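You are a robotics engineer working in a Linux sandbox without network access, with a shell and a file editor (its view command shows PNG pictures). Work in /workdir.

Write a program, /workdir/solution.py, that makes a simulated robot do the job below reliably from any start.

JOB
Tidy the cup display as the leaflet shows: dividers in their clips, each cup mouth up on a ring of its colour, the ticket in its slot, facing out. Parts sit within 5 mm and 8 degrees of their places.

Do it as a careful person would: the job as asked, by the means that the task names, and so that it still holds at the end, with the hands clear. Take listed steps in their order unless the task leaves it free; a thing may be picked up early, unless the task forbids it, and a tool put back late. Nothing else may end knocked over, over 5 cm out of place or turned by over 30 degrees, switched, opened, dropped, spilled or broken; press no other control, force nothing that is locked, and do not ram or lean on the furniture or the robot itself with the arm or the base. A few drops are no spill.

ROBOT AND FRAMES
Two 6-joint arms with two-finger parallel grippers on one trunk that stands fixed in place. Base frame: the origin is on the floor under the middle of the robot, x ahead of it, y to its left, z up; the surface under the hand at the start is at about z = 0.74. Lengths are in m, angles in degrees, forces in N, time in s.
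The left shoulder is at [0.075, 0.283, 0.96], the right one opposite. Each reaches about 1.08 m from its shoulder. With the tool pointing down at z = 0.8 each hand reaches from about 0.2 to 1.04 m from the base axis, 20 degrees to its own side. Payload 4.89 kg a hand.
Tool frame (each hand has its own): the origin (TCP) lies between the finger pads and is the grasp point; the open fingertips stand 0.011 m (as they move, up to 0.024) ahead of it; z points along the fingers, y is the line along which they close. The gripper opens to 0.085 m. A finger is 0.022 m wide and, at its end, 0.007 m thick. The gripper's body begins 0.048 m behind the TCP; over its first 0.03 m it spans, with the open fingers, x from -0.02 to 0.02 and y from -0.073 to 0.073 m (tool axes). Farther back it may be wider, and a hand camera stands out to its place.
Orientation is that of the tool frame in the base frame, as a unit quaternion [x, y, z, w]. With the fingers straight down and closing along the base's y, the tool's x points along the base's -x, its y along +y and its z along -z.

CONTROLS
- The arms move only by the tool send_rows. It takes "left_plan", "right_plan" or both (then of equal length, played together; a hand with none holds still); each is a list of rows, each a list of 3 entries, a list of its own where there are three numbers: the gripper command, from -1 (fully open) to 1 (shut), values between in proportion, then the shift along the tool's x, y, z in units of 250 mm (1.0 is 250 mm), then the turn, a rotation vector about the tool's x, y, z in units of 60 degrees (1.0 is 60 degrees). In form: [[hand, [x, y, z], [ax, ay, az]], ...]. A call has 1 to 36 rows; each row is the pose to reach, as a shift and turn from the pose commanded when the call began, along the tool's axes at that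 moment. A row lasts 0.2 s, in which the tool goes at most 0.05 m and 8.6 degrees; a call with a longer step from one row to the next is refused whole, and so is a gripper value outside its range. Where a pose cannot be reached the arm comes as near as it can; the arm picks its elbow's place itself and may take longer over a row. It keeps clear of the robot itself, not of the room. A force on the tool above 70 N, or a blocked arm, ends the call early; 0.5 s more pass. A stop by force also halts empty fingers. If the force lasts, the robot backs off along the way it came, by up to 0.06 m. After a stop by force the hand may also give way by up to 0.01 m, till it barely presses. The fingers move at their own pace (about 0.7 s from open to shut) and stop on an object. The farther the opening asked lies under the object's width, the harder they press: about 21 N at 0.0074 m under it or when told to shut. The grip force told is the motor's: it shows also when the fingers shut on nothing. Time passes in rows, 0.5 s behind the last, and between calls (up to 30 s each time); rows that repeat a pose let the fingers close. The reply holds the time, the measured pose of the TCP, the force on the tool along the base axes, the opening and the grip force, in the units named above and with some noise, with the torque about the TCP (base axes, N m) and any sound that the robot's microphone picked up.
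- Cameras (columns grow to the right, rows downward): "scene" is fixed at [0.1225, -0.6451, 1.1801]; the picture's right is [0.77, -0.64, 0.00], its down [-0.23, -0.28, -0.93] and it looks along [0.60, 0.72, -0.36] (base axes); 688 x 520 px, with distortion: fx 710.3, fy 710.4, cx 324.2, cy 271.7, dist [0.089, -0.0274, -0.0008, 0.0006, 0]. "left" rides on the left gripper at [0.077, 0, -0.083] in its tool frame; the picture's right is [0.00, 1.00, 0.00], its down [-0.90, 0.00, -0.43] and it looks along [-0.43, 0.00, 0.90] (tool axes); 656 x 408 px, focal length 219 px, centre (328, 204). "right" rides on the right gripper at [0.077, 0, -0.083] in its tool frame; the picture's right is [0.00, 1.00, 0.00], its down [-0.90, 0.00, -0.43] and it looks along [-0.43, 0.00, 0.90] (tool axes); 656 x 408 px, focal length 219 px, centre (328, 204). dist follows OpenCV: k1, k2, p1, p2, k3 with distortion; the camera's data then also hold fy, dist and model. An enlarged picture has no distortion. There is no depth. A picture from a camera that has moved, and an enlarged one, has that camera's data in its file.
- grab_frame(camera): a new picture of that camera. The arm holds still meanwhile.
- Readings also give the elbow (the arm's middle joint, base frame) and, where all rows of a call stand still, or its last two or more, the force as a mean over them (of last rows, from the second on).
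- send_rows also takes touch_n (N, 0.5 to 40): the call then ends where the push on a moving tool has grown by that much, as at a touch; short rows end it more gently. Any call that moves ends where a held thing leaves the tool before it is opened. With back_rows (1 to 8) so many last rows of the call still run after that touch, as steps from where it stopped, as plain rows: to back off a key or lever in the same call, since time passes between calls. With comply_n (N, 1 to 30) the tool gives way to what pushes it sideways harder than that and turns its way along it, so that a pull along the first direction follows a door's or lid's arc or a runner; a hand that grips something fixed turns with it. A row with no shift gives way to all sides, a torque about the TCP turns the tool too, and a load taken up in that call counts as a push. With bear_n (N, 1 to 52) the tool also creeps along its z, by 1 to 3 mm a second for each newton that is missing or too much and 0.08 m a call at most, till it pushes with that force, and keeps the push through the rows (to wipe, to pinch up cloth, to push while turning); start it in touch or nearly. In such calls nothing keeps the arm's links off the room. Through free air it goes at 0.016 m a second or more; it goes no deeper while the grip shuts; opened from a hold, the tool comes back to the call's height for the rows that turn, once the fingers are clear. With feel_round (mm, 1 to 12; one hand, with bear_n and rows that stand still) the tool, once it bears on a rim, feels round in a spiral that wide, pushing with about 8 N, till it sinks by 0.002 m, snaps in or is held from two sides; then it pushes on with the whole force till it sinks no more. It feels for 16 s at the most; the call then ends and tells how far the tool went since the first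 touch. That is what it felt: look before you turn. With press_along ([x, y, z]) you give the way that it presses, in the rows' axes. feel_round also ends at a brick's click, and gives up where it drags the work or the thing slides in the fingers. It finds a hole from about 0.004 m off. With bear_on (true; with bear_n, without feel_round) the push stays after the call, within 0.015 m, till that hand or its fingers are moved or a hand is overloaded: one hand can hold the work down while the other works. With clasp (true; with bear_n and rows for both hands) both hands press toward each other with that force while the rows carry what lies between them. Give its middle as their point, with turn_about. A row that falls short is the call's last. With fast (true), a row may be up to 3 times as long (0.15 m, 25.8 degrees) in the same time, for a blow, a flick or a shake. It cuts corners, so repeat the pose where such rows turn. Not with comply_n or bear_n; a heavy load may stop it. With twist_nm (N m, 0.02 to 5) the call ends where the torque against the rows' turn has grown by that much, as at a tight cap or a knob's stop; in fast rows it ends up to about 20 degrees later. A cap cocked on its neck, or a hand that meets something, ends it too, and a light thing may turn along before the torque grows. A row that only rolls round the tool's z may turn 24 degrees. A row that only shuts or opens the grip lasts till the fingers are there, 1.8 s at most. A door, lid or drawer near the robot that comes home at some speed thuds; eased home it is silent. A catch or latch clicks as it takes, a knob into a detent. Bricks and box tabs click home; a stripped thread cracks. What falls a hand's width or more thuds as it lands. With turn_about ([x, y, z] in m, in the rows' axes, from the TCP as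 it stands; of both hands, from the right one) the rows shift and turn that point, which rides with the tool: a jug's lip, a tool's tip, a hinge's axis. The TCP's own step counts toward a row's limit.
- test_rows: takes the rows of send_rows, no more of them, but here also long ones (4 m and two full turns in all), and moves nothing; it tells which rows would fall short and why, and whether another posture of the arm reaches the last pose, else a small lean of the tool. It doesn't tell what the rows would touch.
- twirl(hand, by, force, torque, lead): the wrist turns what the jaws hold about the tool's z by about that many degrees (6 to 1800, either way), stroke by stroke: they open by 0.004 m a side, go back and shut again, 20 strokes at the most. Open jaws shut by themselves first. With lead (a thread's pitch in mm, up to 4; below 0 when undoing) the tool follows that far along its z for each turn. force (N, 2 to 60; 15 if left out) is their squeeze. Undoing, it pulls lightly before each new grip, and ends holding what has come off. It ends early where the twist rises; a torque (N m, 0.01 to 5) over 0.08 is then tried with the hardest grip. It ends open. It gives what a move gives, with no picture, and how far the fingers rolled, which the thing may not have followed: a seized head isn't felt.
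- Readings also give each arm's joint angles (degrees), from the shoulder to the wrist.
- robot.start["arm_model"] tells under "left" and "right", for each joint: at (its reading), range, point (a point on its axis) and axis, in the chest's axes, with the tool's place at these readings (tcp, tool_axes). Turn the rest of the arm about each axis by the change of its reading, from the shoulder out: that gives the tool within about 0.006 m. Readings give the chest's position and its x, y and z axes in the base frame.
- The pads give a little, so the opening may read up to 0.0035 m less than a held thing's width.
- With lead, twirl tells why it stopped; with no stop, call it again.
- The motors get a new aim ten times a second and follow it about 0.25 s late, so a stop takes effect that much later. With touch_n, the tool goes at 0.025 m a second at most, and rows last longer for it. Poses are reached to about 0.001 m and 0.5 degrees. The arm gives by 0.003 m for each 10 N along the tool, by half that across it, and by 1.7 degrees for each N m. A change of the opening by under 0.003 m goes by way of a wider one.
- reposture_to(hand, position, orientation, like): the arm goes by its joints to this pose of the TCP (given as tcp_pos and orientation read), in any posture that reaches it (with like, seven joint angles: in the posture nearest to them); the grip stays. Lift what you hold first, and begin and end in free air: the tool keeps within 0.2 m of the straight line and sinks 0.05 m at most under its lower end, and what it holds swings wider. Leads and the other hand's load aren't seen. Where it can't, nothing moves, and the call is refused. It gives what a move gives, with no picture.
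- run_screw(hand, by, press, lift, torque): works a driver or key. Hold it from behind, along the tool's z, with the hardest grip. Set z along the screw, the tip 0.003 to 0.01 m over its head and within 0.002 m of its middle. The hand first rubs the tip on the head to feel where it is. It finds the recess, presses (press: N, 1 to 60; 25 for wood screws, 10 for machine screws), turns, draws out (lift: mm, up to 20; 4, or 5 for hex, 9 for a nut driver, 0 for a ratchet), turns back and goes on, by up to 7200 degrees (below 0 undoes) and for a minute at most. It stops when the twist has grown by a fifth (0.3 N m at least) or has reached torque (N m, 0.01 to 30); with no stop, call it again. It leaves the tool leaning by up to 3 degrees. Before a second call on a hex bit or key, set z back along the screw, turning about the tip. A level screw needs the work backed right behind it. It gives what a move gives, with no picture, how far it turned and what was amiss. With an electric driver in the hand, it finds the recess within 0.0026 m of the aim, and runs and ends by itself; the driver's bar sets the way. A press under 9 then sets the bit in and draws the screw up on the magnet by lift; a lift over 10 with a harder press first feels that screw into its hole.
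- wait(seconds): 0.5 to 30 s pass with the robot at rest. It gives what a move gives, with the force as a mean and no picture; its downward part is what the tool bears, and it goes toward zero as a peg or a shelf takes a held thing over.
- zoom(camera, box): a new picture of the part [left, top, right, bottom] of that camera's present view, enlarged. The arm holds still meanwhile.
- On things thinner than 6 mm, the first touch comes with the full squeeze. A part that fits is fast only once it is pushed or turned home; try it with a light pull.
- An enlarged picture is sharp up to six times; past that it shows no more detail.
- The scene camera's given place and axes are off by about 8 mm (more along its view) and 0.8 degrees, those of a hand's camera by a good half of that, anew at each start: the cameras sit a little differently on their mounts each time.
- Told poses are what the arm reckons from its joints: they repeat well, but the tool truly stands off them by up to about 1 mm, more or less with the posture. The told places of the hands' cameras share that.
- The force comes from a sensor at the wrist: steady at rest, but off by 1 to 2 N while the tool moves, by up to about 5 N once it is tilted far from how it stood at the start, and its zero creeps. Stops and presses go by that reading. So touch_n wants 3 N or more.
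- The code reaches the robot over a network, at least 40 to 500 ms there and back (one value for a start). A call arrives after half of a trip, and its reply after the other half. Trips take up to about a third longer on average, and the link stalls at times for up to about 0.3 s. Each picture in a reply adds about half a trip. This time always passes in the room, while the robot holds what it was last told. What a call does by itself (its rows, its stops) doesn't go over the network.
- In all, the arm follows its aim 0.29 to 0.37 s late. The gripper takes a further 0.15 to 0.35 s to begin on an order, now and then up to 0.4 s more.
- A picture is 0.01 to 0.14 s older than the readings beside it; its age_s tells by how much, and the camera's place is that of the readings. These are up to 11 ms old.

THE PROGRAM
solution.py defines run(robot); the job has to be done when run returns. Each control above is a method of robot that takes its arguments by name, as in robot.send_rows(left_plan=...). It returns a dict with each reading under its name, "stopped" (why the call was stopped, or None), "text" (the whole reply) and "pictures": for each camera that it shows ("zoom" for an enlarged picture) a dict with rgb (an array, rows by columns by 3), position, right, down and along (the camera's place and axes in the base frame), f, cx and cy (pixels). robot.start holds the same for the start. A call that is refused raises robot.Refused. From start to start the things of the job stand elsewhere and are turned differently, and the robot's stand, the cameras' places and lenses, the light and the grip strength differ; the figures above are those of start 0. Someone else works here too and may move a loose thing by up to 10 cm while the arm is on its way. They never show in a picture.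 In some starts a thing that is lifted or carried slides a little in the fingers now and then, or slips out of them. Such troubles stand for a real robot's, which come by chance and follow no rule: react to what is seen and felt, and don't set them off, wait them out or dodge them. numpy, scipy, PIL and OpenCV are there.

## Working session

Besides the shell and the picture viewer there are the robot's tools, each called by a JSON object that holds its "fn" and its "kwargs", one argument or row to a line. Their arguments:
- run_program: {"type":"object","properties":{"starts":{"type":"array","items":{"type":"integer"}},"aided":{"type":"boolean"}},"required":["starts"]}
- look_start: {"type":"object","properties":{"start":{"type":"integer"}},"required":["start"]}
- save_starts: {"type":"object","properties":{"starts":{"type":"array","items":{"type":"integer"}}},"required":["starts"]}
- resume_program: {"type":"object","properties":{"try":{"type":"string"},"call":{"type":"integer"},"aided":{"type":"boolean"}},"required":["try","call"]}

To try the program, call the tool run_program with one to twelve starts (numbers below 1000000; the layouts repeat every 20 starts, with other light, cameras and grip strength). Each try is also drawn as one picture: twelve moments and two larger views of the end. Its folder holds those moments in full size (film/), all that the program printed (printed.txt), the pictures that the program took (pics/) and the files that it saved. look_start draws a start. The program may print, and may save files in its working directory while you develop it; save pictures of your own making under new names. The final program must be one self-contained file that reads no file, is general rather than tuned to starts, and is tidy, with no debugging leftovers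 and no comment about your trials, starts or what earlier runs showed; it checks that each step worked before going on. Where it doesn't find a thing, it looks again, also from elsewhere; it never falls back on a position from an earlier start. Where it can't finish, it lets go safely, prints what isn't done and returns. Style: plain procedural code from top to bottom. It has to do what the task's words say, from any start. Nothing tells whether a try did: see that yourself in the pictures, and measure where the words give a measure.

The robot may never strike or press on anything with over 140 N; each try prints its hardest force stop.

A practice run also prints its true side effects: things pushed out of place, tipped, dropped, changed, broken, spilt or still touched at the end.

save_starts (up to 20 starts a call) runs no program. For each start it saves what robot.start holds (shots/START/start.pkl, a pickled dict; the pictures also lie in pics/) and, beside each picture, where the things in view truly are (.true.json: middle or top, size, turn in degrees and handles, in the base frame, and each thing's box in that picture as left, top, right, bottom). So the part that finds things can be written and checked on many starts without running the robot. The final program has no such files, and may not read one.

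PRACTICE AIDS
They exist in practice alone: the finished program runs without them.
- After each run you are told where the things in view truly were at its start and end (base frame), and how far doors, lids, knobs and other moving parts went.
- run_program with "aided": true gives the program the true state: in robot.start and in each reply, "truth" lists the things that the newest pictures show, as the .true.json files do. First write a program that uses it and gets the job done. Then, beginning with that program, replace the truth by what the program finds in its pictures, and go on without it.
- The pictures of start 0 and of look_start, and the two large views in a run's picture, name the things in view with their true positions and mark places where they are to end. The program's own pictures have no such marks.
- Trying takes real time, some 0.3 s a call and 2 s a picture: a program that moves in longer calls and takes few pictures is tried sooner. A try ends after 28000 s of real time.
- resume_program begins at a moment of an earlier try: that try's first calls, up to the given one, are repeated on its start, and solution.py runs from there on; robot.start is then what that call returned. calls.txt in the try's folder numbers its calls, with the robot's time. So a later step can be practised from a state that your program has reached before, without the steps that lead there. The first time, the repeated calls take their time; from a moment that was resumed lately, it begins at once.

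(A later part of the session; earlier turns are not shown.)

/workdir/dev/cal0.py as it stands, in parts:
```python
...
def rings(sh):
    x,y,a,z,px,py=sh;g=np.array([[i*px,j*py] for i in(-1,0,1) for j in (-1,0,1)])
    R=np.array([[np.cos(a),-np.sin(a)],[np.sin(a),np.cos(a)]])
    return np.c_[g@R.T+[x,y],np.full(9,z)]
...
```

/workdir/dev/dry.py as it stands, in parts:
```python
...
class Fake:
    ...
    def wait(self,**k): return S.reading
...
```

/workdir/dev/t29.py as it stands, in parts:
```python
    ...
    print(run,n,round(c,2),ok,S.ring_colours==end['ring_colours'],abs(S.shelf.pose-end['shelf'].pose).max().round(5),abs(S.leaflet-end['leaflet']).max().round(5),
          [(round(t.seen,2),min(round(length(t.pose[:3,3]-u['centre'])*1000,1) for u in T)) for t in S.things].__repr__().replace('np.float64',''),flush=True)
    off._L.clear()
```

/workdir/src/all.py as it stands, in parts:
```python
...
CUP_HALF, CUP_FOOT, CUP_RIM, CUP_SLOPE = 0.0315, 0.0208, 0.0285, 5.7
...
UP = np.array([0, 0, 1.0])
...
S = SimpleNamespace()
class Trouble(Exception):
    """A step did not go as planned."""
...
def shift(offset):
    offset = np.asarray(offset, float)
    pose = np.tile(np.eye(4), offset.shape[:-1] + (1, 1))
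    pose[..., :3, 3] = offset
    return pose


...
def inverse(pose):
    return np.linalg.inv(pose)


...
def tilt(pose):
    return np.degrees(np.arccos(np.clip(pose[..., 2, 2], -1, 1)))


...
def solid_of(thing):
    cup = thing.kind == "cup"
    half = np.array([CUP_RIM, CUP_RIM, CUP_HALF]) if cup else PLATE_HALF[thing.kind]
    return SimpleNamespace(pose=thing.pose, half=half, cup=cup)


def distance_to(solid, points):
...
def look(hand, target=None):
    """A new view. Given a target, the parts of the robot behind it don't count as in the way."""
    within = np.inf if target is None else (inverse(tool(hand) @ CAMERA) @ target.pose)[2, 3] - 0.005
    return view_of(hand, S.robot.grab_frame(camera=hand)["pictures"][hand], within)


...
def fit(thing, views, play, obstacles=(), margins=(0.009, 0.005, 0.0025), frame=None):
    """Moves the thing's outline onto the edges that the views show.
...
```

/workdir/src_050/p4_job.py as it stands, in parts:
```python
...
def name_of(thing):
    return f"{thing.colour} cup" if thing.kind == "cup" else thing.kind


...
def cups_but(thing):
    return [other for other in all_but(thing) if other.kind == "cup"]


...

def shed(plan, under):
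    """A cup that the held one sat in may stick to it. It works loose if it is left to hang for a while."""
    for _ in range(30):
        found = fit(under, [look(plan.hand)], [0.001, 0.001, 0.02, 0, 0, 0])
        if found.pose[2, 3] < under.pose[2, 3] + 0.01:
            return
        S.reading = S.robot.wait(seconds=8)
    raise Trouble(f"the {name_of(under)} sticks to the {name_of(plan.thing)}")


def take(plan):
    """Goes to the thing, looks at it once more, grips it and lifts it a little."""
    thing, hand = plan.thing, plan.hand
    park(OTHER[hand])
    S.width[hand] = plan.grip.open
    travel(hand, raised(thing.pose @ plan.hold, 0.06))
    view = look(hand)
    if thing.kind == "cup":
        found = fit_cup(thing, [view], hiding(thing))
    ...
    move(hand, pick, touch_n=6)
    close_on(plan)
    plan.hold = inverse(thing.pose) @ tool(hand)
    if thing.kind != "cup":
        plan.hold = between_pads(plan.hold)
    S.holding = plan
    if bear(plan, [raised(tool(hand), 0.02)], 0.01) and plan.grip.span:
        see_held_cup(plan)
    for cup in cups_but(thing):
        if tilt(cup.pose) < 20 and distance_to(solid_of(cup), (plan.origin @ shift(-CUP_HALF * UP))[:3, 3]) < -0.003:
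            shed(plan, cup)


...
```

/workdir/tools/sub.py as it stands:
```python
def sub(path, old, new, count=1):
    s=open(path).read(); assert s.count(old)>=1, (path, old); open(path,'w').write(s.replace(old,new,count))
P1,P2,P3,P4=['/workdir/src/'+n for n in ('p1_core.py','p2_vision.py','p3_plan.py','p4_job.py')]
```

```bash
cd /workdir; python3 - <<'EOF'
import sys; sys.path.insert(0,'tools')
from sub import *
s=open(P4).read()
i=s.index('def shed'); j=s.index('def take(plan)')
s=s[:i]+'''def shed(plan, under):
    """A cup that the held one sat in may stick to it. It works loose if it is left to hang for a while."""
    lifted = SimpleNamespace(**vars(under) | {"pose": plan.thing.pose @ inverse(plan.origin) @ under.pose})
    for _ in range(20):
        S.reading = S.robot.wait(seconds=10)
        view = look(plan.hand)
        stays, hangs = (fit(cup, [view], [play, play, 0, 0, 0, 0], margins=(0.005, 0.0025))
                        for cup, play in ((under, 0.002), (lifted, 0.001)))
        if hangs.seen < stays.seen + 0.06:
            under.pose, plan.origin = stays.pose, None
            return
    raise Trouble(f"the {name_of(under)} sticks to the {name_of(plan.thing)}")


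'''+s[j:]
open(P4,'w').write(s)
sub(P4,'''    for cup in cups_but(thing):
        if tilt(cup.pose) < 20 and distance_to(solid_of(cup), (plan.origin @ shift(-CUP_HALF * UP))[:3, 3]) < -0.003:
            shed(plan, cup)
''','''    foot = (plan.origin @ shift(-CUP_HALF * UP))[:3, 3]
    holders = [cup for cup in cups_but(thing) if tilt(cup.pose) < 20 and distance_to(solid_of(cup), foot) < -0.003]
    if thing.kind == "cup" and holders:
        shed(plan, holders[0])
''')
EOF
tools/build.sh; sed -n '/^def get_clear/,/^def inspect/p' src/p4_job.py
```

```text
2106 solution.py
def get_clear():
    """Puts what is still held back where it came from, or else down on a free spot, and takes both hands away."""
    plan = S.holding
    if plan and gap_between_arms(plan.hand, tool(plan.hand), tool(OTHER[plan.hand])) < 0.02:
        set_fingers(OTHER[plan.hand], min(OPEN, opening(OTHER[plan.hand]) + 0.012))
        follow(OTHER[plan.hand], [tool(OTHER[plan.hand]) @ BACK], step=0.02)
    try:
        if plan and plan.origin is not None:
            plan.goal, plan.final = plan.origin, False
            carry(plan)
            (set_down_cup if plan.thing.kind == "cup" else set_in_plate)(plan)
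        elif plan:
            pose = plan.thing.pose
            spots = free_spots(plan.thing, [plan.hand], pose)[0]
            hold_out(plan, raised(spots, S.table + 0.15) @ shift(-pose[:3, 3]) @ pose)
    except Trouble as trouble:
        print(f"It can't be put back: {trouble}.")
    if S.holding:
        follow(plan.hand, [raised(tool(plan.hand), S.table - tool(plan.hand)[2, 3])], touch_n=5)
        set_fingers(plan.hand, plan.grip.open)
    S.holding = None
    for hand in SIDE:
        if tool(hand)[2, 3] < S.table + 0.2:
            set_fingers(hand, max(S.width[hand], min(OPEN, opening(hand) + 0.012)))
            follow(hand, [raised(tool(hand), S.table + 0.2 - tool(hand)[2, 3])], step=0.02)
    park_both()


def inspect_shelf():
```

```bash
cd /workdir; tools/build.sh; python3 tools/lint.py src/all.py | grep -v shadows; awk 'length>120{print FILENAME": "FNR": "length}' solution.py; grep -n -E "open\(|pickle|truth|TODO|print\(" solution.py; rm -rf src_051; cp -r src src_051; md5sum solution.py; du -sh runs; df -h /workdir | tail -1
```

```text
2106 solution.py
unused set()
727:def read_print(plate, views, obstacles):
1859:    read_print(plate, views, hiding(plate))
1947:                read_print(plate, views, [])
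2042:        print(f"It can't be put back: {trouble}.")
2081:            print(f"Looking round again: {trouble}.")
2100:        print(f"Giving up: {trouble}.")
2104:        print(f"The hands stay where they are: {trouble}.")
2106:    print("Not done: " + ", ".join(left) if left else "The display is tidy.")
8f0583540e9d82463ce52f461893267b  solution.py
8.5G	runs
/dev/vda        252G   10G   72G  13% /
```

{"fn": "run_program", "kwargs": {
  "starts": [2000,3301,4403,5504,6607,7709,8813,9915,1218,1319]
}}

```text
start 2000: the program ran to its end; ended at 875 s after 448 calls; force stops 0; side effects: none; picture: runs/051_start2000/film.png
truly, at the start (base frame, m): cup display shelf middle [0.678, 0.023, 0.766], turned -92.0 degrees; shelf divider middle [0.665, -0.25, 0.791], turned 0.0 degrees; shelf divider middle [0.665, -0.295, 0.791], turned 0.0 degrees; cup price ticket middle [0.645, -0.34, 0.767], turned -180.0 degrees; blue paper cup middle [0.478, 0.094, 0.765], turned -40.0 degrees; orange paper cup middle [0.518, 0.33, 0.771], turned 116.0 degrees; green paper cup middle [0.889, 0.31, 0.771], turned 8.0 degrees; blue paper cup middle [0.658, 0.346, 0.765], turned 179.0 degrees; orange paper cup middle [0.666, 0.214, 0.765], turned 26.0 degrees; green paper cup middle [0.742, 0.385, 0.765], turned -90.0 degrees; green paper cup middle [0.491, -0.097, 0.765], turned -118.0 degrees; blue paper cup middle [0.649, -0.16, 0.771], turned -16.0 degrees; orange paper cup middle [0.76, -0.179, 0.765], turned 54.0 degrees; name plate middle [0.555, -0.51, 0.764], turned -90.0 degrees; figure cassette middle [0.74, -0.54, 0.796], turned -90.0 degrees; top rail middle [0.645, -0.54, 0.758], turned -90.0 degrees
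truly, at the end (base frame, m): cup display shelf middle [0.678, 0.023, 0.766], turned -92.0 degrees; shelf divider middle [0.692, 0.132, 0.797], turned -2.0 degrees; shelf divider middle [0.684, -0.088, 0.797], turned -2.0 degrees; cup price ticket middle [0.565, 0.028, 0.773], turned -92.0 degrees; blue paper cup middle [0.685, -0.044, 0.783], turned -33.0 degrees; orange paper cup middle [0.754, 0.02, 0.783], turned 89.0 degrees; green paper cup middle [0.757, 0.088, 0.783], turned -10.0 degrees; blue paper cup middle [0.619, -0.041, 0.783], turned 109.0 degrees; orange paper cup middle [0.62, 0.025, 0.783], turned -81.0 degrees; green paper cup middle [0.622, 0.091, 0.783], turned -68.0 degrees; green paper cup middle [0.69, 0.088, 0.783], turned -109.0 degrees; blue paper cup middle [0.751, -0.048, 0.783], turned -14.0 degrees; orange paper cup middle [0.688, 0.023, 0.783], turned 72.0 degrees; name plate middle [0.555, -0.51, 0.764], turned -90.0 degrees; square pole middle [0.555, -0.63, 0.788], turned -90.0 degrees; top rail middle [0.645, -0.54, 0.758], turned -90.0 degrees
Looking round again: the orange cup is not where it was.
The display is tidy.

start 3301: the program ran to its end; ended at 773 s after 432 calls; force stops 0; side effects: none; picture: runs/051_start3301/film.png
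truly, at the start (base frame, m): cup display shelf middle [0.686, -0.078, 0.766], turned -96.0 degrees; shelf divider middle [0.665, -0.35, 0.791], turned 0.0 degrees; shelf divider middle [0.665, -0.395, 0.791], turned 0.0 degrees; cup price ticket middle [0.645, -0.44, 0.767], turned -180.0 degrees; blue paper cup middle [0.466, 0.107, 0.765], turned -60.0 degrees; orange paper cup middle [0.442, 0.201, 0.771], turned 103.0 degrees; green paper cup middle [0.661, 0.125, 0.771], turned 85.0 degrees; blue paper cup middle [0.567, 0.235, 0.765], turned -153.0 degrees; orange paper cup middle [0.746, 0.132, 0.765], turned 14.0 degrees; green paper cup middle [0.772, 0.265, 0.765], turned -136.0 degrees; green paper cup middle [0.504, -0.277, 0.765], turned -88.0 degrees; blue paper cup middle [0.456, -0.053, 0.771], turned -135.0 degrees; orange paper cup middle [0.749, -0.282, 0.765], turned 43.0 degrees; name plate middle [0.555, -0.61, 0.764], turned -90.0 degrees; top rail middle [0.645, -0.64, 0.758], turned -90.0 degrees; figure cassette middle [0.74, -0.64, 0.796], turned -90.0 degrees
truly, at the end (base frame, m): cup display shelf middle [0.686, -0.078, 0.766], turned -96.0 degrees; shelf divider middle [0.707, 0.03, 0.797], turned -6.0 degrees; shelf divider middle [0.684, -0.189, 0.797], turned -6.0 degrees; cup price ticket middle [0.573, -0.066, 0.773], turned -96.0 degrees; blue paper cup middle [0.687, -0.145, 0.783], turned -88.0 degrees; orange paper cup middle [0.761, -0.087, 0.783], turned 71.0 degrees; green paper cup middle [0.768, -0.02, 0.783], turned 75.0 degrees; blue paper cup middle [0.621, -0.14, 0.783], turned -149.0 degrees; orange paper cup middle [0.629, -0.073, 0.783], turned 45.0 degrees; green paper cup middle [0.636, -0.006, 0.783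], turned 175.0 degrees; green paper cup middle [0.701, -0.014, 0.783], turned -65.0 degrees; blue paper cup middle [0.754, -0.152, 0.783], turned -155.0 degrees; orange paper cup middle [0.693, -0.079, 0.783], turned 3.0 degrees; name plate middle [0.555, -0.61, 0.764], turned -90.0 degrees; display hook middle [0.534, 0.661, 0.779], turned -90.0 degrees; display hook middle [0.534, 0.713, 0.779], turned -90.0 degrees
The display is tidy.

start 4403: the program ran to its end; ended at 1038 s after 468 calls; force stops 0; side effects: none; picture: runs/051_start4403/film.png
truly, at the start (base frame, m): cup display shelf middle [0.609, -0.034, 0.766], turned -87.0 degrees; shelf divider middle [0.665, -0.3, 0.791], turned 0.0 degrees; shelf divider middle [0.665, -0.345, 0.791], turned 0.0 degrees; cup price ticket middle [0.645, -0.39, 0.767], turned -180.0 degrees; blue paper cup middle [0.512, 0.151, 0.765], turned -87.0 degrees; orange paper cup middle [0.497, 0.389, 0.771], turned 15.0 degrees; green paper cup middle [0.642, 0.16, 0.771], turned -52.0 degrees; blue paper cup middle [0.614, 0.297, 0.765], turned -129.0 degrees; orange paper cup middle [0.735, 0.159, 0.765], turned 2.0 degrees; green paper cup middle [0.829, 0.274, 0.765], turned -100.0 degrees; green paper cup middle [0.552, -0.232, 0.765], turned -112.0 degrees; blue paper cup middle [0.657, -0.22, 0.771], turned -20.0 degrees; orange paper cup middle [0.753, -0.222, 0.765], turned 93.0 degrees; name plate middle [0.555, -0.56, 0.764], turned -90.0 degrees; top rail middle [0.645, -0.59, 0.758], turned -90.0 degrees; figure cassette middle [0.74, -0.59, 0.796], turned -90.0 degrees
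truly, at the end (base frame, m): cup display shelf middle [0.609, -0.034, 0.766], turned -87.0 degrees; shelf divider middle [0.613, 0.075, 0.797], turned 3.0 degrees; shelf divider middle [0.623, -0.144, 0.797], turned 3.0 degrees; cup price ticket middle [0.495, -0.04, 0.773], turned -87.0 degrees; blue paper cup middle [0.621, -0.1, 0.783], turned -117.0 degrees; orange paper cup middle [0.683, -0.031, 0.783], turned -23.0 degrees; green paper cup middle [0.68, 0.036, 0.783], turned -73.0 degrees; blue paper cup middle [0.552, -0.104, 0.783], turned -160.0 degrees; orange paper cup middle [0.616, -0.035, 0.783], turned -47.0 degrees; green paper cup middle [0.614, 0.032, 0.783], turned 154.0 degrees; green paper cup middle [0.547, 0.029, 0.783], turned -55.0 degrees; blue paper cup middle [0.687, -0.098, 0.783], turned -10.0 degrees; orange paper cup middle [0.55, -0.038, 0.783], turned 45.0 degrees; name plate middle [0.555, -0.56, 0.764], turned -90.0 degrees; square pole middle [0.555, -0.68, 0.788], turned -90.0 degrees; display hook middle [0.534, 0.711, 0.779], turned -90.0 degrees
The display is tidy.

start 5504: the program ran to its end; ended at 844 s after 517 calls; force stops 0; side effects: none; picture: runs/051_start5504/film.png
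truly, at the start (base frame, m): cup display shelf middle [0.738, -0.019, 0.766], turned -89.0 degrees; shelf divider middle [0.765, -0.3, 0.791], turned 0.0 degrees; shelf divider middle [0.765, -0.345, 0.791], turned 0.0 degrees; cup price ticket middle [0.745, -0.39, 0.767], turned -180.0 degrees; blue paper cup middle [0.662, 0.166, 0.765], turned -70.0 degrees; orange paper cup middle [0.546, 0.13, 0.771], turned -88.0 degrees; green paper cup middle [1.018, 0.293, 0.771], turned 149.0 degrees; blue paper cup middle [0.739, 0.287, 0.765], turned -170.0 degrees; orange paper cup middle [0.812, 0.167, 0.765], turned -18.0 degrees; green paper cup middle [0.877, 0.262, 0.765], turned -80.0 degrees; green paper cup middle [0.665, -0.245, 0.765], turned -85.0 degrees; blue paper cup middle [0.757, -0.235, 0.771], turned 175.0 degrees; orange paper cup middle [0.856, -0.21, 0.765], turned 78.0 degrees; name plate middle [0.655, -0.56, 0.764], turned -90.0 degrees; figure cassette middle [0.84, -0.59, 0.796], turned -90.0 degrees; top rail middle [0.745, -0.59, 0.758], turned -90.0 degrees
truly, at the end (base frame, m): cup display shelf middle [0.738, -0.019, 0.766], turned -89.0 degrees; shelf divider middle [0.746, 0.092, 0.797], turned 1.0 degrees; shelf divider middle [0.75, -0.129, 0.797], turned 1.0 degrees; cup price ticket middle [0.625, -0.021, 0.773], turned -89.0 degrees; blue paper cup middle [0.682, -0.087, 0.783], turned -79.0 degrees; orange paper cup middle [0.814, -0.017, 0.783], turned -107.0 degrees; green paper cup middle [0.812, 0.05, 0.783], turned 135.0 degrees; blue paper cup middle [0.749, -0.085, 0.783], turned 129.0 degrees; orange paper cup middle [0.746, -0.018, 0.783], turned -107.0 degrees; green paper cup middle [0.746, 0.048, 0.783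], turned -138.0 degrees; green paper cup middle [0.679, 0.046, 0.783], turned -68.0 degrees; blue paper cup middle [0.816, -0.084, 0.783], turned -173.0 degrees; orange paper cup middle [0.678, -0.02, 0.783], turned 82.0 degrees; name plate middle [0.655, -0.56, 0.764], turned -90.0 degrees; square pole middle [0.655, -0.68, 0.788], turned -90.0 degrees; top rail middle [0.745, -0.59, 0.758], turned -90.0 degrees
The display is tidy.

start 6607: the program ran to its end; ended at 1108 s after 494 calls; force stops 0; side effects: none; picture: runs/051_start6607/film.png
truly, at the start (base frame, m): cup display shelf middle [0.562, 0.113, 0.766], turned 178.0 degrees; shelf divider middle [0.665, -0.15, 0.791], turned 0.0 degrees; shelf divider middle [0.665, -0.195, 0.791], turned 0.0 degrees; cup price ticket middle [0.645, -0.24, 0.767], turned -180.0 degrees; blue paper cup middle [0.522, 0.299, 0.765], turned -61.0 degrees; orange paper cup middle [0.409, 0.417, 0.771], turned 127.0 degrees; green paper cup middle [0.664, 0.306, 0.771], turned -63.0 degrees; blue paper cup middle [0.658, 0.433, 0.765], turned -174.0 degrees; orange paper cup middle [0.77, 0.317, 0.765], turned -10.0 degrees; green paper cup middle [0.829, 0.448, 0.765], turned -93.0 degrees; green paper cup middle [0.511, -0.082, 0.765], turned -114.0 degrees; blue paper cup middle [0.655, -0.077, 0.771], turned 163.0 degrees; orange paper cup middle [0.768, -0.052, 0.765], turned 86.0 degrees; name plate middle [0.555, -0.41, 0.764], turned -90.0 degrees; cup display leaflet middle [0.926, 0.142, 0.873], turned -90.0 degrees
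truly, at the end (base frame, m): cup display shelf middle [0.562, 0.113, 0.766], turned 178.0 degrees; shelf divider middle [0.671, 0.101, 0.797], turned 88.0 degrees; shelf divider middle [0.453, 0.106, 0.797], turned 88.0 degrees; cup price ticket middle [0.565, 0.226, 0.773], turned 178.0 degrees; blue paper cup middle [0.494, 0.107, 0.783], turned -123.0 degrees; orange paper cup middle [0.56, 0.037, 0.783], turned 78.0 degrees; green paper cup middle [0.626, 0.036, 0.783], turned -85.0 degrees; blue paper cup middle [0.496, 0.173, 0.783], turned 156.0 degrees; orange paper cup middle [0.562, 0.104, 0.783], turned -18.0 degrees; green paper cup middle [0.631, 0.169, 0.783], turned -143.0 degrees; green paper cup middle [0.628, 0.101, 0.783], turned -81.0 degrees; blue paper cup middle [0.492, 0.04, 0.783], turned 165.0 degrees; orange paper cup middle [0.564, 0.171, 0.783], turned 170.0 degrees; square pole middle [0.555, -0.53, 0.788], turned -90.0 degrees; name plate middle [0.555, -0.41, 0.764], turned -90.0 degrees; top rail middle [0.645, -0.44, 0.758], turned -90.0 degrees
Looking round again: the green cup has left the fingers.
The display is tidy.

start 7709: the program ran to its end; ended at 810 s after 450 calls; force stops 0; side effects: none; picture: runs/051_start7709/film.png
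truly, at the start (base frame, m): cup display shelf middle [0.621, 0.021, 0.766], turned -89.0 degrees; shelf divider middle [0.665, -0.25, 0.791], turned 0.0 degrees; shelf divider middle [0.665, -0.295, 0.791], turned 0.0 degrees; cup price ticket middle [0.645, -0.34, 0.767], turned -180.0 degrees; blue paper cup middle [0.524, 0.204, 0.765], turned -92.0 degrees; orange paper cup middle [0.445, 0.363, 0.771], turned 45.0 degrees; green paper cup middle [0.659, 0.213, 0.771], turned -51.0 degrees; blue paper cup middle [0.536, 0.339, 0.765], turned -174.0 degrees; orange paper cup middle [0.755, 0.209, 0.765], turned 26.0 degrees; green paper cup middle [0.8, 0.323, 0.765], turned -141.0 degrees; green paper cup middle [0.556, -0.177, 0.765], turned -97.0 degrees; blue paper cup middle [0.667, -0.165, 0.771], turned -20.0 degrees; orange paper cup middle [0.762, -0.175, 0.765], turned 80.0 degrees; name plate middle [0.555, -0.51, 0.764], turned -90.0 degrees; cup display leaflet middle [0.934, 0.02, 0.873], turned -90.0 degrees
truly, at the end (base frame, m): cup display shelf middle [0.621, 0.021, 0.766], turned -89.0 degrees; shelf divider middle [0.629, 0.132, 0.797], turned 1.0 degrees; shelf divider middle [0.632, -0.088, 0.797], turned 1.0 degrees; cup price ticket middle [0.507, 0.02, 0.773], turned -89.0 degrees; blue paper cup middle [0.631, -0.044, 0.783], turned -111.0 degrees; orange paper cup middle [0.696, 0.022, 0.783], turned 18.0 degrees; green paper cup middle [0.695, 0.089, 0.783], turned -59.0 degrees; blue paper cup middle [0.563, -0.046, 0.783], turned 107.0 degrees; orange paper cup middle [0.629, 0.022, 0.783], turned -71.0 degrees; green paper cup middle [0.562, 0.088, 0.783], turned -77.0 degrees; green paper cup middle [0.629, 0.09, 0.783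], turned -42.0 degrees; blue paper cup middle [0.697, -0.044, 0.783], turned -11.0 degrees; orange paper cup middle [0.562, 0.022, 0.783], turned 40.0 degrees; name plate middle [0.555, -0.51, 0.764], turned -90.0 degrees; square pole middle [0.555, -0.63, 0.788], turned -90.0 degrees; top rail middle [0.645, -0.54, 0.758], turned -90.0 degrees
Looking round again: the green cup has left the fingers.
The display is tidy.

start 8813: the program ran to its end; ended at 744 s after 437 calls; force stops 0; side effects: none; picture: runs/051_start8813/film.png
truly, at the start (base frame, m): cup display shelf middle [0.671, 0.072, 0.766], turned 176.0 degrees; shelf divider middle [0.665, -0.2, 0.791], turned 0.0 degrees; shelf divider middle [0.665, -0.245, 0.791], turned 0.0 degrees; cup price ticket middle [0.645, -0.29, 0.767], turned -180.0 degrees; blue paper cup middle [0.457, 0.146, 0.765], turned -101.0 degrees; orange paper cup middle [0.529, 0.386, 0.771], turned 119.0 degrees; green paper cup middle [0.663, 0.263, 0.771], turned -43.0 degrees; blue paper cup middle [0.662, 0.402, 0.765], turned -161.0 degrees; orange paper cup middle [0.788, 0.286, 0.765], turned -1.0 degrees; green paper cup middle [0.834, 0.396, 0.765], turned -89.0 degrees; green paper cup middle [0.541, -0.111, 0.765], turned -71.0 degrees; blue paper cup middle [0.645, -0.122, 0.771], turned -17.0 degrees; orange paper cup middle [0.742, -0.131, 0.765], turned 94.0 degrees; figure cassette middle [0.74, -0.49, 0.796], turned -90.0 degrees; name plate middle [0.555, -0.46, 0.764], turned -90.0 degrees; top rail middle [0.645, -0.49, 0.758], turned -90.0 degrees
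truly, at the end (base frame, m): cup display shelf middle [0.671, 0.072, 0.766], turned 176.0 degrees; shelf divider middle [0.779, 0.054, 0.797], turned 86.0 degrees; shelf divider middle [0.561, 0.071, 0.797], turned 86.0 degrees; cup price ticket middle [0.679, 0.185, 0.773], turned 176.0 degrees; blue paper cup middle [0.603, 0.068, 0.783], turned -36.0 degrees; orange paper cup middle [0.665, -0.003, 0.783], turned 76.0 degrees; green paper cup middle [0.732, -0.008, 0.783], turned -68.0 degrees; blue paper cup middle [0.608, 0.136, 0.783], turned 106.0 degrees; orange paper cup middle [0.669, 0.065, 0.783], turned 124.0 degrees; green paper cup middle [0.742, 0.125, 0.783], turned -100.0 degrees; green paper cup middle [0.737, 0.059, 0.783], turned -114.0 degrees; blue paper cup middle [0.596, 0.002, 0.783], turned -17.0 degrees; orange paper cup middle [0.677, 0.128, 0.783], turned -171.0 degrees; square pole middle [0.555, -0.58, 0.788], turned -90.0 degrees; name plate middle [0.555, -0.46, 0.764], turned -90.0 degrees; top rail middle [0.645, -0.49, 0.758], turned -90.0 degrees
The display is tidy.

start 9915: the program ran to its end; ended at 950 s after 431 calls; force stops 0; side effects: none; picture: runs/051_start9915/film.png
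truly, at the start (base frame, m): cup display shelf middle [0.606, 0.071, 0.766], turned 180.0 degrees; shelf divider middle [0.715, -0.2, 0.791], turned 0.0 degrees; shelf divider middle [0.715, -0.245, 0.791], turned 0.0 degrees; cup price ticket middle [0.695, -0.29, 0.767], turned -180.0 degrees; blue paper cup middle [0.585, 0.25, 0.765], turned -66.0 degrees; orange paper cup middle [0.641, 0.493, 0.771], turned 71.0 degrees; green paper cup middle [0.701, 0.263, 0.771], turned 49.0 degrees; blue paper cup middle [0.654, 0.364, 0.765], turned -137.0 degrees; orange paper cup middle [0.789, 0.245, 0.765], turned -4.0 degrees; green paper cup middle [0.804, 0.38, 0.765], turned -146.0 degrees; green paper cup middle [0.609, -0.118, 0.765], turned -93.0 degrees; blue paper cup middle [0.717, -0.108, 0.771], turned -22.0 degrees; orange paper cup middle [0.808, -0.12, 0.765], turned 80.0 degrees; name plate middle [0.605, -0.46, 0.764], turned -90.0 degrees; figure cassette middle [0.79, -0.49, 0.796], turned -90.0 degrees; top rail middle [0.695, -0.49, 0.758], turned -90.0 degrees
truly, at the end (base frame, m): cup display shelf middle [0.606, 0.071, 0.766], turned 180.0 degrees; shelf divider middle [0.716, 0.061, 0.797], turned 90.0 degrees; shelf divider middle [0.497, 0.061, 0.797], turned 90.0 degrees; cup price ticket middle [0.606, 0.184, 0.773], turned 180.0 degrees; blue paper cup middle [0.538, 0.062, 0.783], turned -123.0 degrees; orange paper cup middle [0.606, -0.005, 0.783], turned 23.0 degrees; green paper cup middle [0.673, -0.005, 0.783], turned 21.0 degrees; blue paper cup middle [0.539, 0.129, 0.783], turned -144.0 degrees; orange paper cup middle [0.607, 0.062, 0.783], turned -50.0 degrees; green paper cup middle [0.673, 0.063, 0.783], turned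 -177.0 degrees; green paper cup middle [0.673, 0.13, 0.783], turned -60.0 degrees; blue paper cup middle [0.538, -0.004, 0.783], turned -25.0 degrees; orange paper cup middle [0.606, 0.125, 0.783], turned -60.0 degrees; square pole middle [0.605, -0.58, 0.788], turned -90.0 degrees; name plate middle [0.605, -0.46, 0.764], turned -90.0 degrees; top rail middle [0.695, -0.49, 0.758], turned -90.0 degrees
The display is tidy.

start 1218: the program ran to its end; ended at 754 s after 449 calls; force stops 0; side effects: none; picture: runs/051_start1218/film.png
truly, at the start (base frame, m): cup display shelf middle [0.758, 0.066, 0.766], turned -89.0 degrees; shelf divider middle [0.765, -0.2, 0.791], turned 0.0 degrees; shelf divider middle [0.765, -0.245, 0.791], turned 0.0 degrees; cup price ticket middle [0.745, -0.29, 0.767], turned -180.0 degrees; blue paper cup middle [0.563, 0.166, 0.765], turned -55.0 degrees; orange paper cup middle [0.889, 0.482, 0.771], turned -143.0 degrees; green paper cup middle [0.722, 0.265, 0.771], turned -54.0 degrees; blue paper cup middle [0.74, 0.374, 0.765], turned -156.0 degrees; orange paper cup middle [0.865, 0.272, 0.765], turned -2.0 degrees; green paper cup middle [0.865, 0.363, 0.765], turned -111.0 degrees; green paper cup middle [0.539, -0.071, 0.765], turned -97.0 degrees; blue paper cup middle [0.684, -0.114, 0.771], turned -109.0 degrees; orange paper cup middle [0.835, -0.119, 0.765], turned 90.0 degrees; name plate middle [0.655, -0.46, 0.764], turned -90.0 degrees; top rail middle [0.745, -0.49, 0.758], turned -90.0 degrees
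truly, at the end (base frame, m): cup display shelf middle [0.758, 0.066, 0.766], turned -89.0 degrees; shelf divider middle [0.765, 0.175, 0.797], turned 1.0 degrees; shelf divider middle [0.77, -0.044, 0.797], turned 1.0 degrees; cup price ticket middle [0.644, 0.064, 0.773], turned -89.0 degrees; blue paper cup middle [0.769, -0.001, 0.783], turned -48.0 degrees; orange paper cup middle [0.834, 0.068, 0.783], turned 180.0 degrees; green paper cup middle [0.831, 0.134, 0.783], turned -62.0 degrees; blue paper cup middle [0.701, 0.0, 0.783], turned 152.0 degrees; orange paper cup middle [0.767, 0.066, 0.783], turned -111.0 degrees; green paper cup middle [0.698, 0.131, 0.783], turned 162.0 degrees; green paper cup middle [0.765, 0.133, 0.783], turned -108.0 degrees; blue paper cup middle [0.835, 0.001, 0.783], turned -111.0 degrees; orange paper cup middle [0.698, 0.065, 0.783], turned 90.0 degrees; square pole middle [0.655, -0.58, 0.788], turned -90.0 degrees; name plate middle [0.655, -0.46, 0.764], turned -90.0 degrees; top rail middle [0.745, -0.49, 0.758], turned -90.0 degrees
The display is tidy.

start 1319: the program ran to its end; ended at 784 s after 441 calls; force stops 0; side effects: none; picture: runs/051_start1319/film.png
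truly, at the start (base frame, m): cup display shelf middle [0.605, 0.022, 0.766], turned 93.0 degrees; shelf divider middle [0.665, -0.25, 0.791], turned 0.0 degrees; shelf divider middle [0.665, -0.295, 0.791], turned 0.0 degrees; cup price ticket middle [0.645, -0.34, 0.767], turned -180.0 degrees; blue paper cup middle [0.545, 0.26, 0.765], turned -65.0 degrees; orange paper cup middle [0.541, 0.373, 0.771], turned 101.0 degrees; green paper cup middle [0.656, 0.212, 0.771], turned -45.0 degrees; blue paper cup middle [0.652, 0.341, 0.765], turned -173.0 degrees; orange paper cup middle [0.748, 0.228, 0.765], turned 7.0 degrees; green paper cup middle [0.843, 0.311, 0.765], turned -107.0 degrees; green paper cup middle [0.564, -0.184, 0.765], turned -90.0 degrees; blue paper cup middle [0.664, -0.163, 0.771], turned -25.0 degrees; orange paper cup middle [0.758, -0.17, 0.765], turned 80.0 degrees; cup display leaflet middle [0.913, -0.017, 0.873], turned -89.0 degrees; name plate middle [0.555, -0.51, 0.764], turned -90.0 degrees
truly, at the end (base frame, m): cup display shelf middle [0.605, 0.022, 0.766], turned 93.0 degrees; shelf divider middle [0.601, -0.087, 0.797], turned 3.0 degrees; shelf divider middle [0.59, 0.132, 0.797], turned 3.0 degrees; cup price ticket middle [0.718, 0.028, 0.773], turned 93.0 degrees; blue paper cup middle [0.592, 0.09, 0.783], turned -101.0 degrees; orange paper cup middle [0.53, 0.019, 0.783], turned 63.0 degrees; green paper cup middle [0.534, -0.049, 0.783], turned -72.0 degrees; blue paper cup middle [0.659, 0.092, 0.783], turned 163.0 degrees; orange paper cup middle [0.596, 0.022, 0.783], turned 69.0 degrees; green paper cup middle [0.667, -0.041, 0.783], turned 152.0 degrees; green paper cup middle [0.599, -0.045, 0.783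], turned -98.0 degrees; blue paper cup middle [0.525, 0.085, 0.783], turned 0.0 degrees; orange paper cup middle [0.662, 0.025, 0.783], turned -137.0 degrees; name plate middle [0.555, -0.51, 0.764], turned -90.0 degrees; square pole middle [0.555, -0.63, 0.788], turned -90.0 degrees; top rail middle [0.645, -0.54, 0.758], turned -90.0 degrees
The display is tidy.
```

```bash
cd /workdir; cat > dev/measure.py <<'EOF'
import numpy as np,sys
# shelf x y yaw | dividers (x y yaw) | ticket x y yaw | cups in the listed order
R={
2000:("0.678 0.023 -92","0.692 0.132 -2 0.684 -0.088 -2","0.565 0.028 -92","b .685 -.044 o .754 .02 g .757 .088 b .619 -.041 o .62 .025 g .622 .091 g .69 .088 b .751 -.048 o .688 .023"),
3301:("0.686 -0.078 -96",".707 .03 -6 .684 -.189 -6",".573 -.066 -96","b .687 -.145 o .761 -.087 g .768 -.02 b .621 -.14 o .629 -.073 g .636 -.006 g .701 -.014 b .754 -.152 o .693 -.079"),
4403:("0.609 -0.034 -87",".613 .075 3 .623 -.144 3",".495 -.04 -87","b .621 -.1 o .683 -.031 g .68 .036 b .552 -.104 o .616 -.035 g .614 .032 g .547 .029 b .687 -.098 o .55 -.038"),
5504:("0.738 -0.019 -89",".746 .092 1 .75 -.129 1",".625 -.021 -89","b .682 -.087 o .814 -.017 g .812 .05 b .749 -.085 o .746 -.018 g .746 .048 g .679 .046 b .816 -.084 o .678 -.02"),
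6607:("0.562 0.113 178",".671 .101 88 .453 .106 88",".565 .226 178","b .494 .107 o .56 .037 g .626 .036 b .496 .173 o .562 .104 g .631 .169 g .628 .101 b .492 .04 o .564 .171"),
7709:("0.621 0.021 -89",".629 .132 1 .632 -.088 1",".507 .02 -89","b .631 -.044 o .696 .022 g .695 .089 b .563 -.046 o .629 .022 g .562 .088 g .629 .09 b .697 -.044 o .562 .022"),
8813:("0.671 0.072 176",".779 .054 86 .561 .071 86",".679 .185 176","b .603 .068 o .665 -.003 g .732 -.008 b .608 .136 o .669 .065 g .742 .125 g .737 .059 b .596 .002 o .677 .128"),
9915:("0.606 0.071 180",".716 .061 90 .497 .061 90",".606 .184 180","b .538 .062 o .606 -.005 g .673 -.005 b .539 .129 o .607 .062 g .673 .063 g .673 .13 b .538 -.004 o .606 .125"),
1218:("0.758 0.066 -89",".765 .175 1 .77 -.044 1",".644 .064 -89","b .769 -.001 o .834 .068 g .831 .134 b .701 0 o .767 .066 g .698 .131 g .765 .133 b .835 .001 o .698 .065"),
1319:("0.605 0.022 93",".601 -.087 3 .59 .132 3",".718 .028 93","b .592 .09 o .53 .019 g .534 -.049 b .659 .092 o .596 .022 g .667 -.041 g .599 -.045 b .525 .085 o .662 .025"),
}
def measure(k,sh,dv,tk,cu):
    x,y,yaw=map(float,sh.split());a=np.radians(yaw+90);M=np.array([[np.cos(a),-np.sin(a)],[np.sin(a),np.cos(a)]]);o=np.array([x,y])+M@[0.0087,0]
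    loc=lambda p:(np.array(p,float)-o)@M*1000
    d=np.array(dv.split(),float).reshape(2,3);t=np.array(tk.split(),float);c=cu.split()
    de=[np.hypot(loc(p[:2])[0],abs(loc(p[:2])[1])-110.5) for p in d]
    te=np.hypot(loc(t[:2])[0]+122,loc(t[:2])[1])
    ce=[];rings=set()
    for i in range(0,27,3):
        p=loc(c[i+1:i+3]);col={'g':67,'o':0,'b':-67}[c[i]];row=round(p[0]/67)*67;rings.add((row,col));ce.append(np.hypot(p[0]-row,p[1]-col))
    print(k,'dividers',np.round(de,1),'turn',[(p[2]-yaw)%180-90 for p in d],'ticket',round(te,1),'turn',(t[2]-yaw+180)%360-180,'cups max',round(max(ce),1),np.round(ce,1),'rings',len(rings))
if __name__=='__main__':
    for k,v in R.items(): measure(k,*v)
EOF
python3 dev/measure.py | sed 's/np.float64//g'; python3 - <<'EOF'
import cv2,numpy as np,glob
ims=[]
for s in (2000,3301,4403,5504,6607,7709,8813,9915,1218,1319):
    ps=sorted(glob.glob(f'/workdir/runs/051_start{s}/pics/*.png'),key=lambda p:int(p.split('/')[-1].split('_')[0]))
    im=cv2.imread(ps[-2]); cv2.putText(im,str(s),(5,25),0,0.8,(0,0,255),2); ims.append(im)
ims+= [np.zeros_like(ims[0])]*2
cv2.imwrite('/workdir/view/ends.png',np.vstack([np.hstack(ims[i:i+3]) for i in range(0,12,3)]))
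EOF
```

```text
2000 dividers [1.8 1.2] turn [(0.0), (0.0)] ticket 1.1 turn 0.0 cups max 1.9 [0.7 0.5 1.2 1.9 0.3 1.  1.9 1.4 1.3] rings 9
3301 dividers [1.3 0.9] turn [(0.0), (0.0)] ticket 0.4 turn 0.0 cups max 1.8 [0.8 1.1 0.8 1.5 1.5 1.2 1.8 0.6 1.7] rings 9
4403 dividers [2.1 0.5] turn [(0.0), (0.0)] ticket 0.9 turn 0.0 cups max 2.3 [0.5 1.9 1.4 2.3 2.2 1.4 0.9 1.5 1.2] rings 9
5504 dividers [1.3 1.4] turn [(0.0), (0.0)] ticket 0.3 turn 0.0 cups max 1.7 [1.1 0.7 0.9 1.4 1.1 0.5 1.1 1.3 1.7] rings 9
6607 dividers [1.3 2.8] turn [(0.0), (0.0)] ticket 1.0 turn 0.0 cups max 1.2 [0.8 0.7 1.  1.2 0.4 0.1 1.2 0.5 0.3] rings 9
7709 dividers [1.3 1.4] turn [(0.0), (0.0)] ticket 1.2 turn 0.0 cups max 2.1 [1.8 0.8 0.6 1.3 1.1 1.1 1.9 1.1 2.1] rings 9
8813 dividers [2.3 0.8] turn [(0.0), (0.0)] ticket 0.1 turn 0.0 cups max 3.0 [0.6 0.9 0.6 1.2 2.2 0.5 0.4 3.  2.9] rings 9
9915 dividers [1.4 2. ] turn [(0.0), (0.0)] ticket 0.3 turn 0.0 cups max 4.3 [1.  0.3 0.3 0.3 1.  0.7 0.7 1.2 4.3] rings 9
1218 dividers [1.7 1.4] turn [(0.0), (0.0)] ticket 0.7 turn 0.0 cups max 2.0 [1.1 0.7 1.6 2.  0.3 1.1 0.5 0.7 1.7] rings 9
1319 dividers [2.1 0.5] turn [(0.0), (0.0)] ticket 0.2 turn 0.0 cups max 1.7 [1.7 1.1 1.1 0.7 0.6 0.9 0.9 0.9 1.2] rings 9
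```

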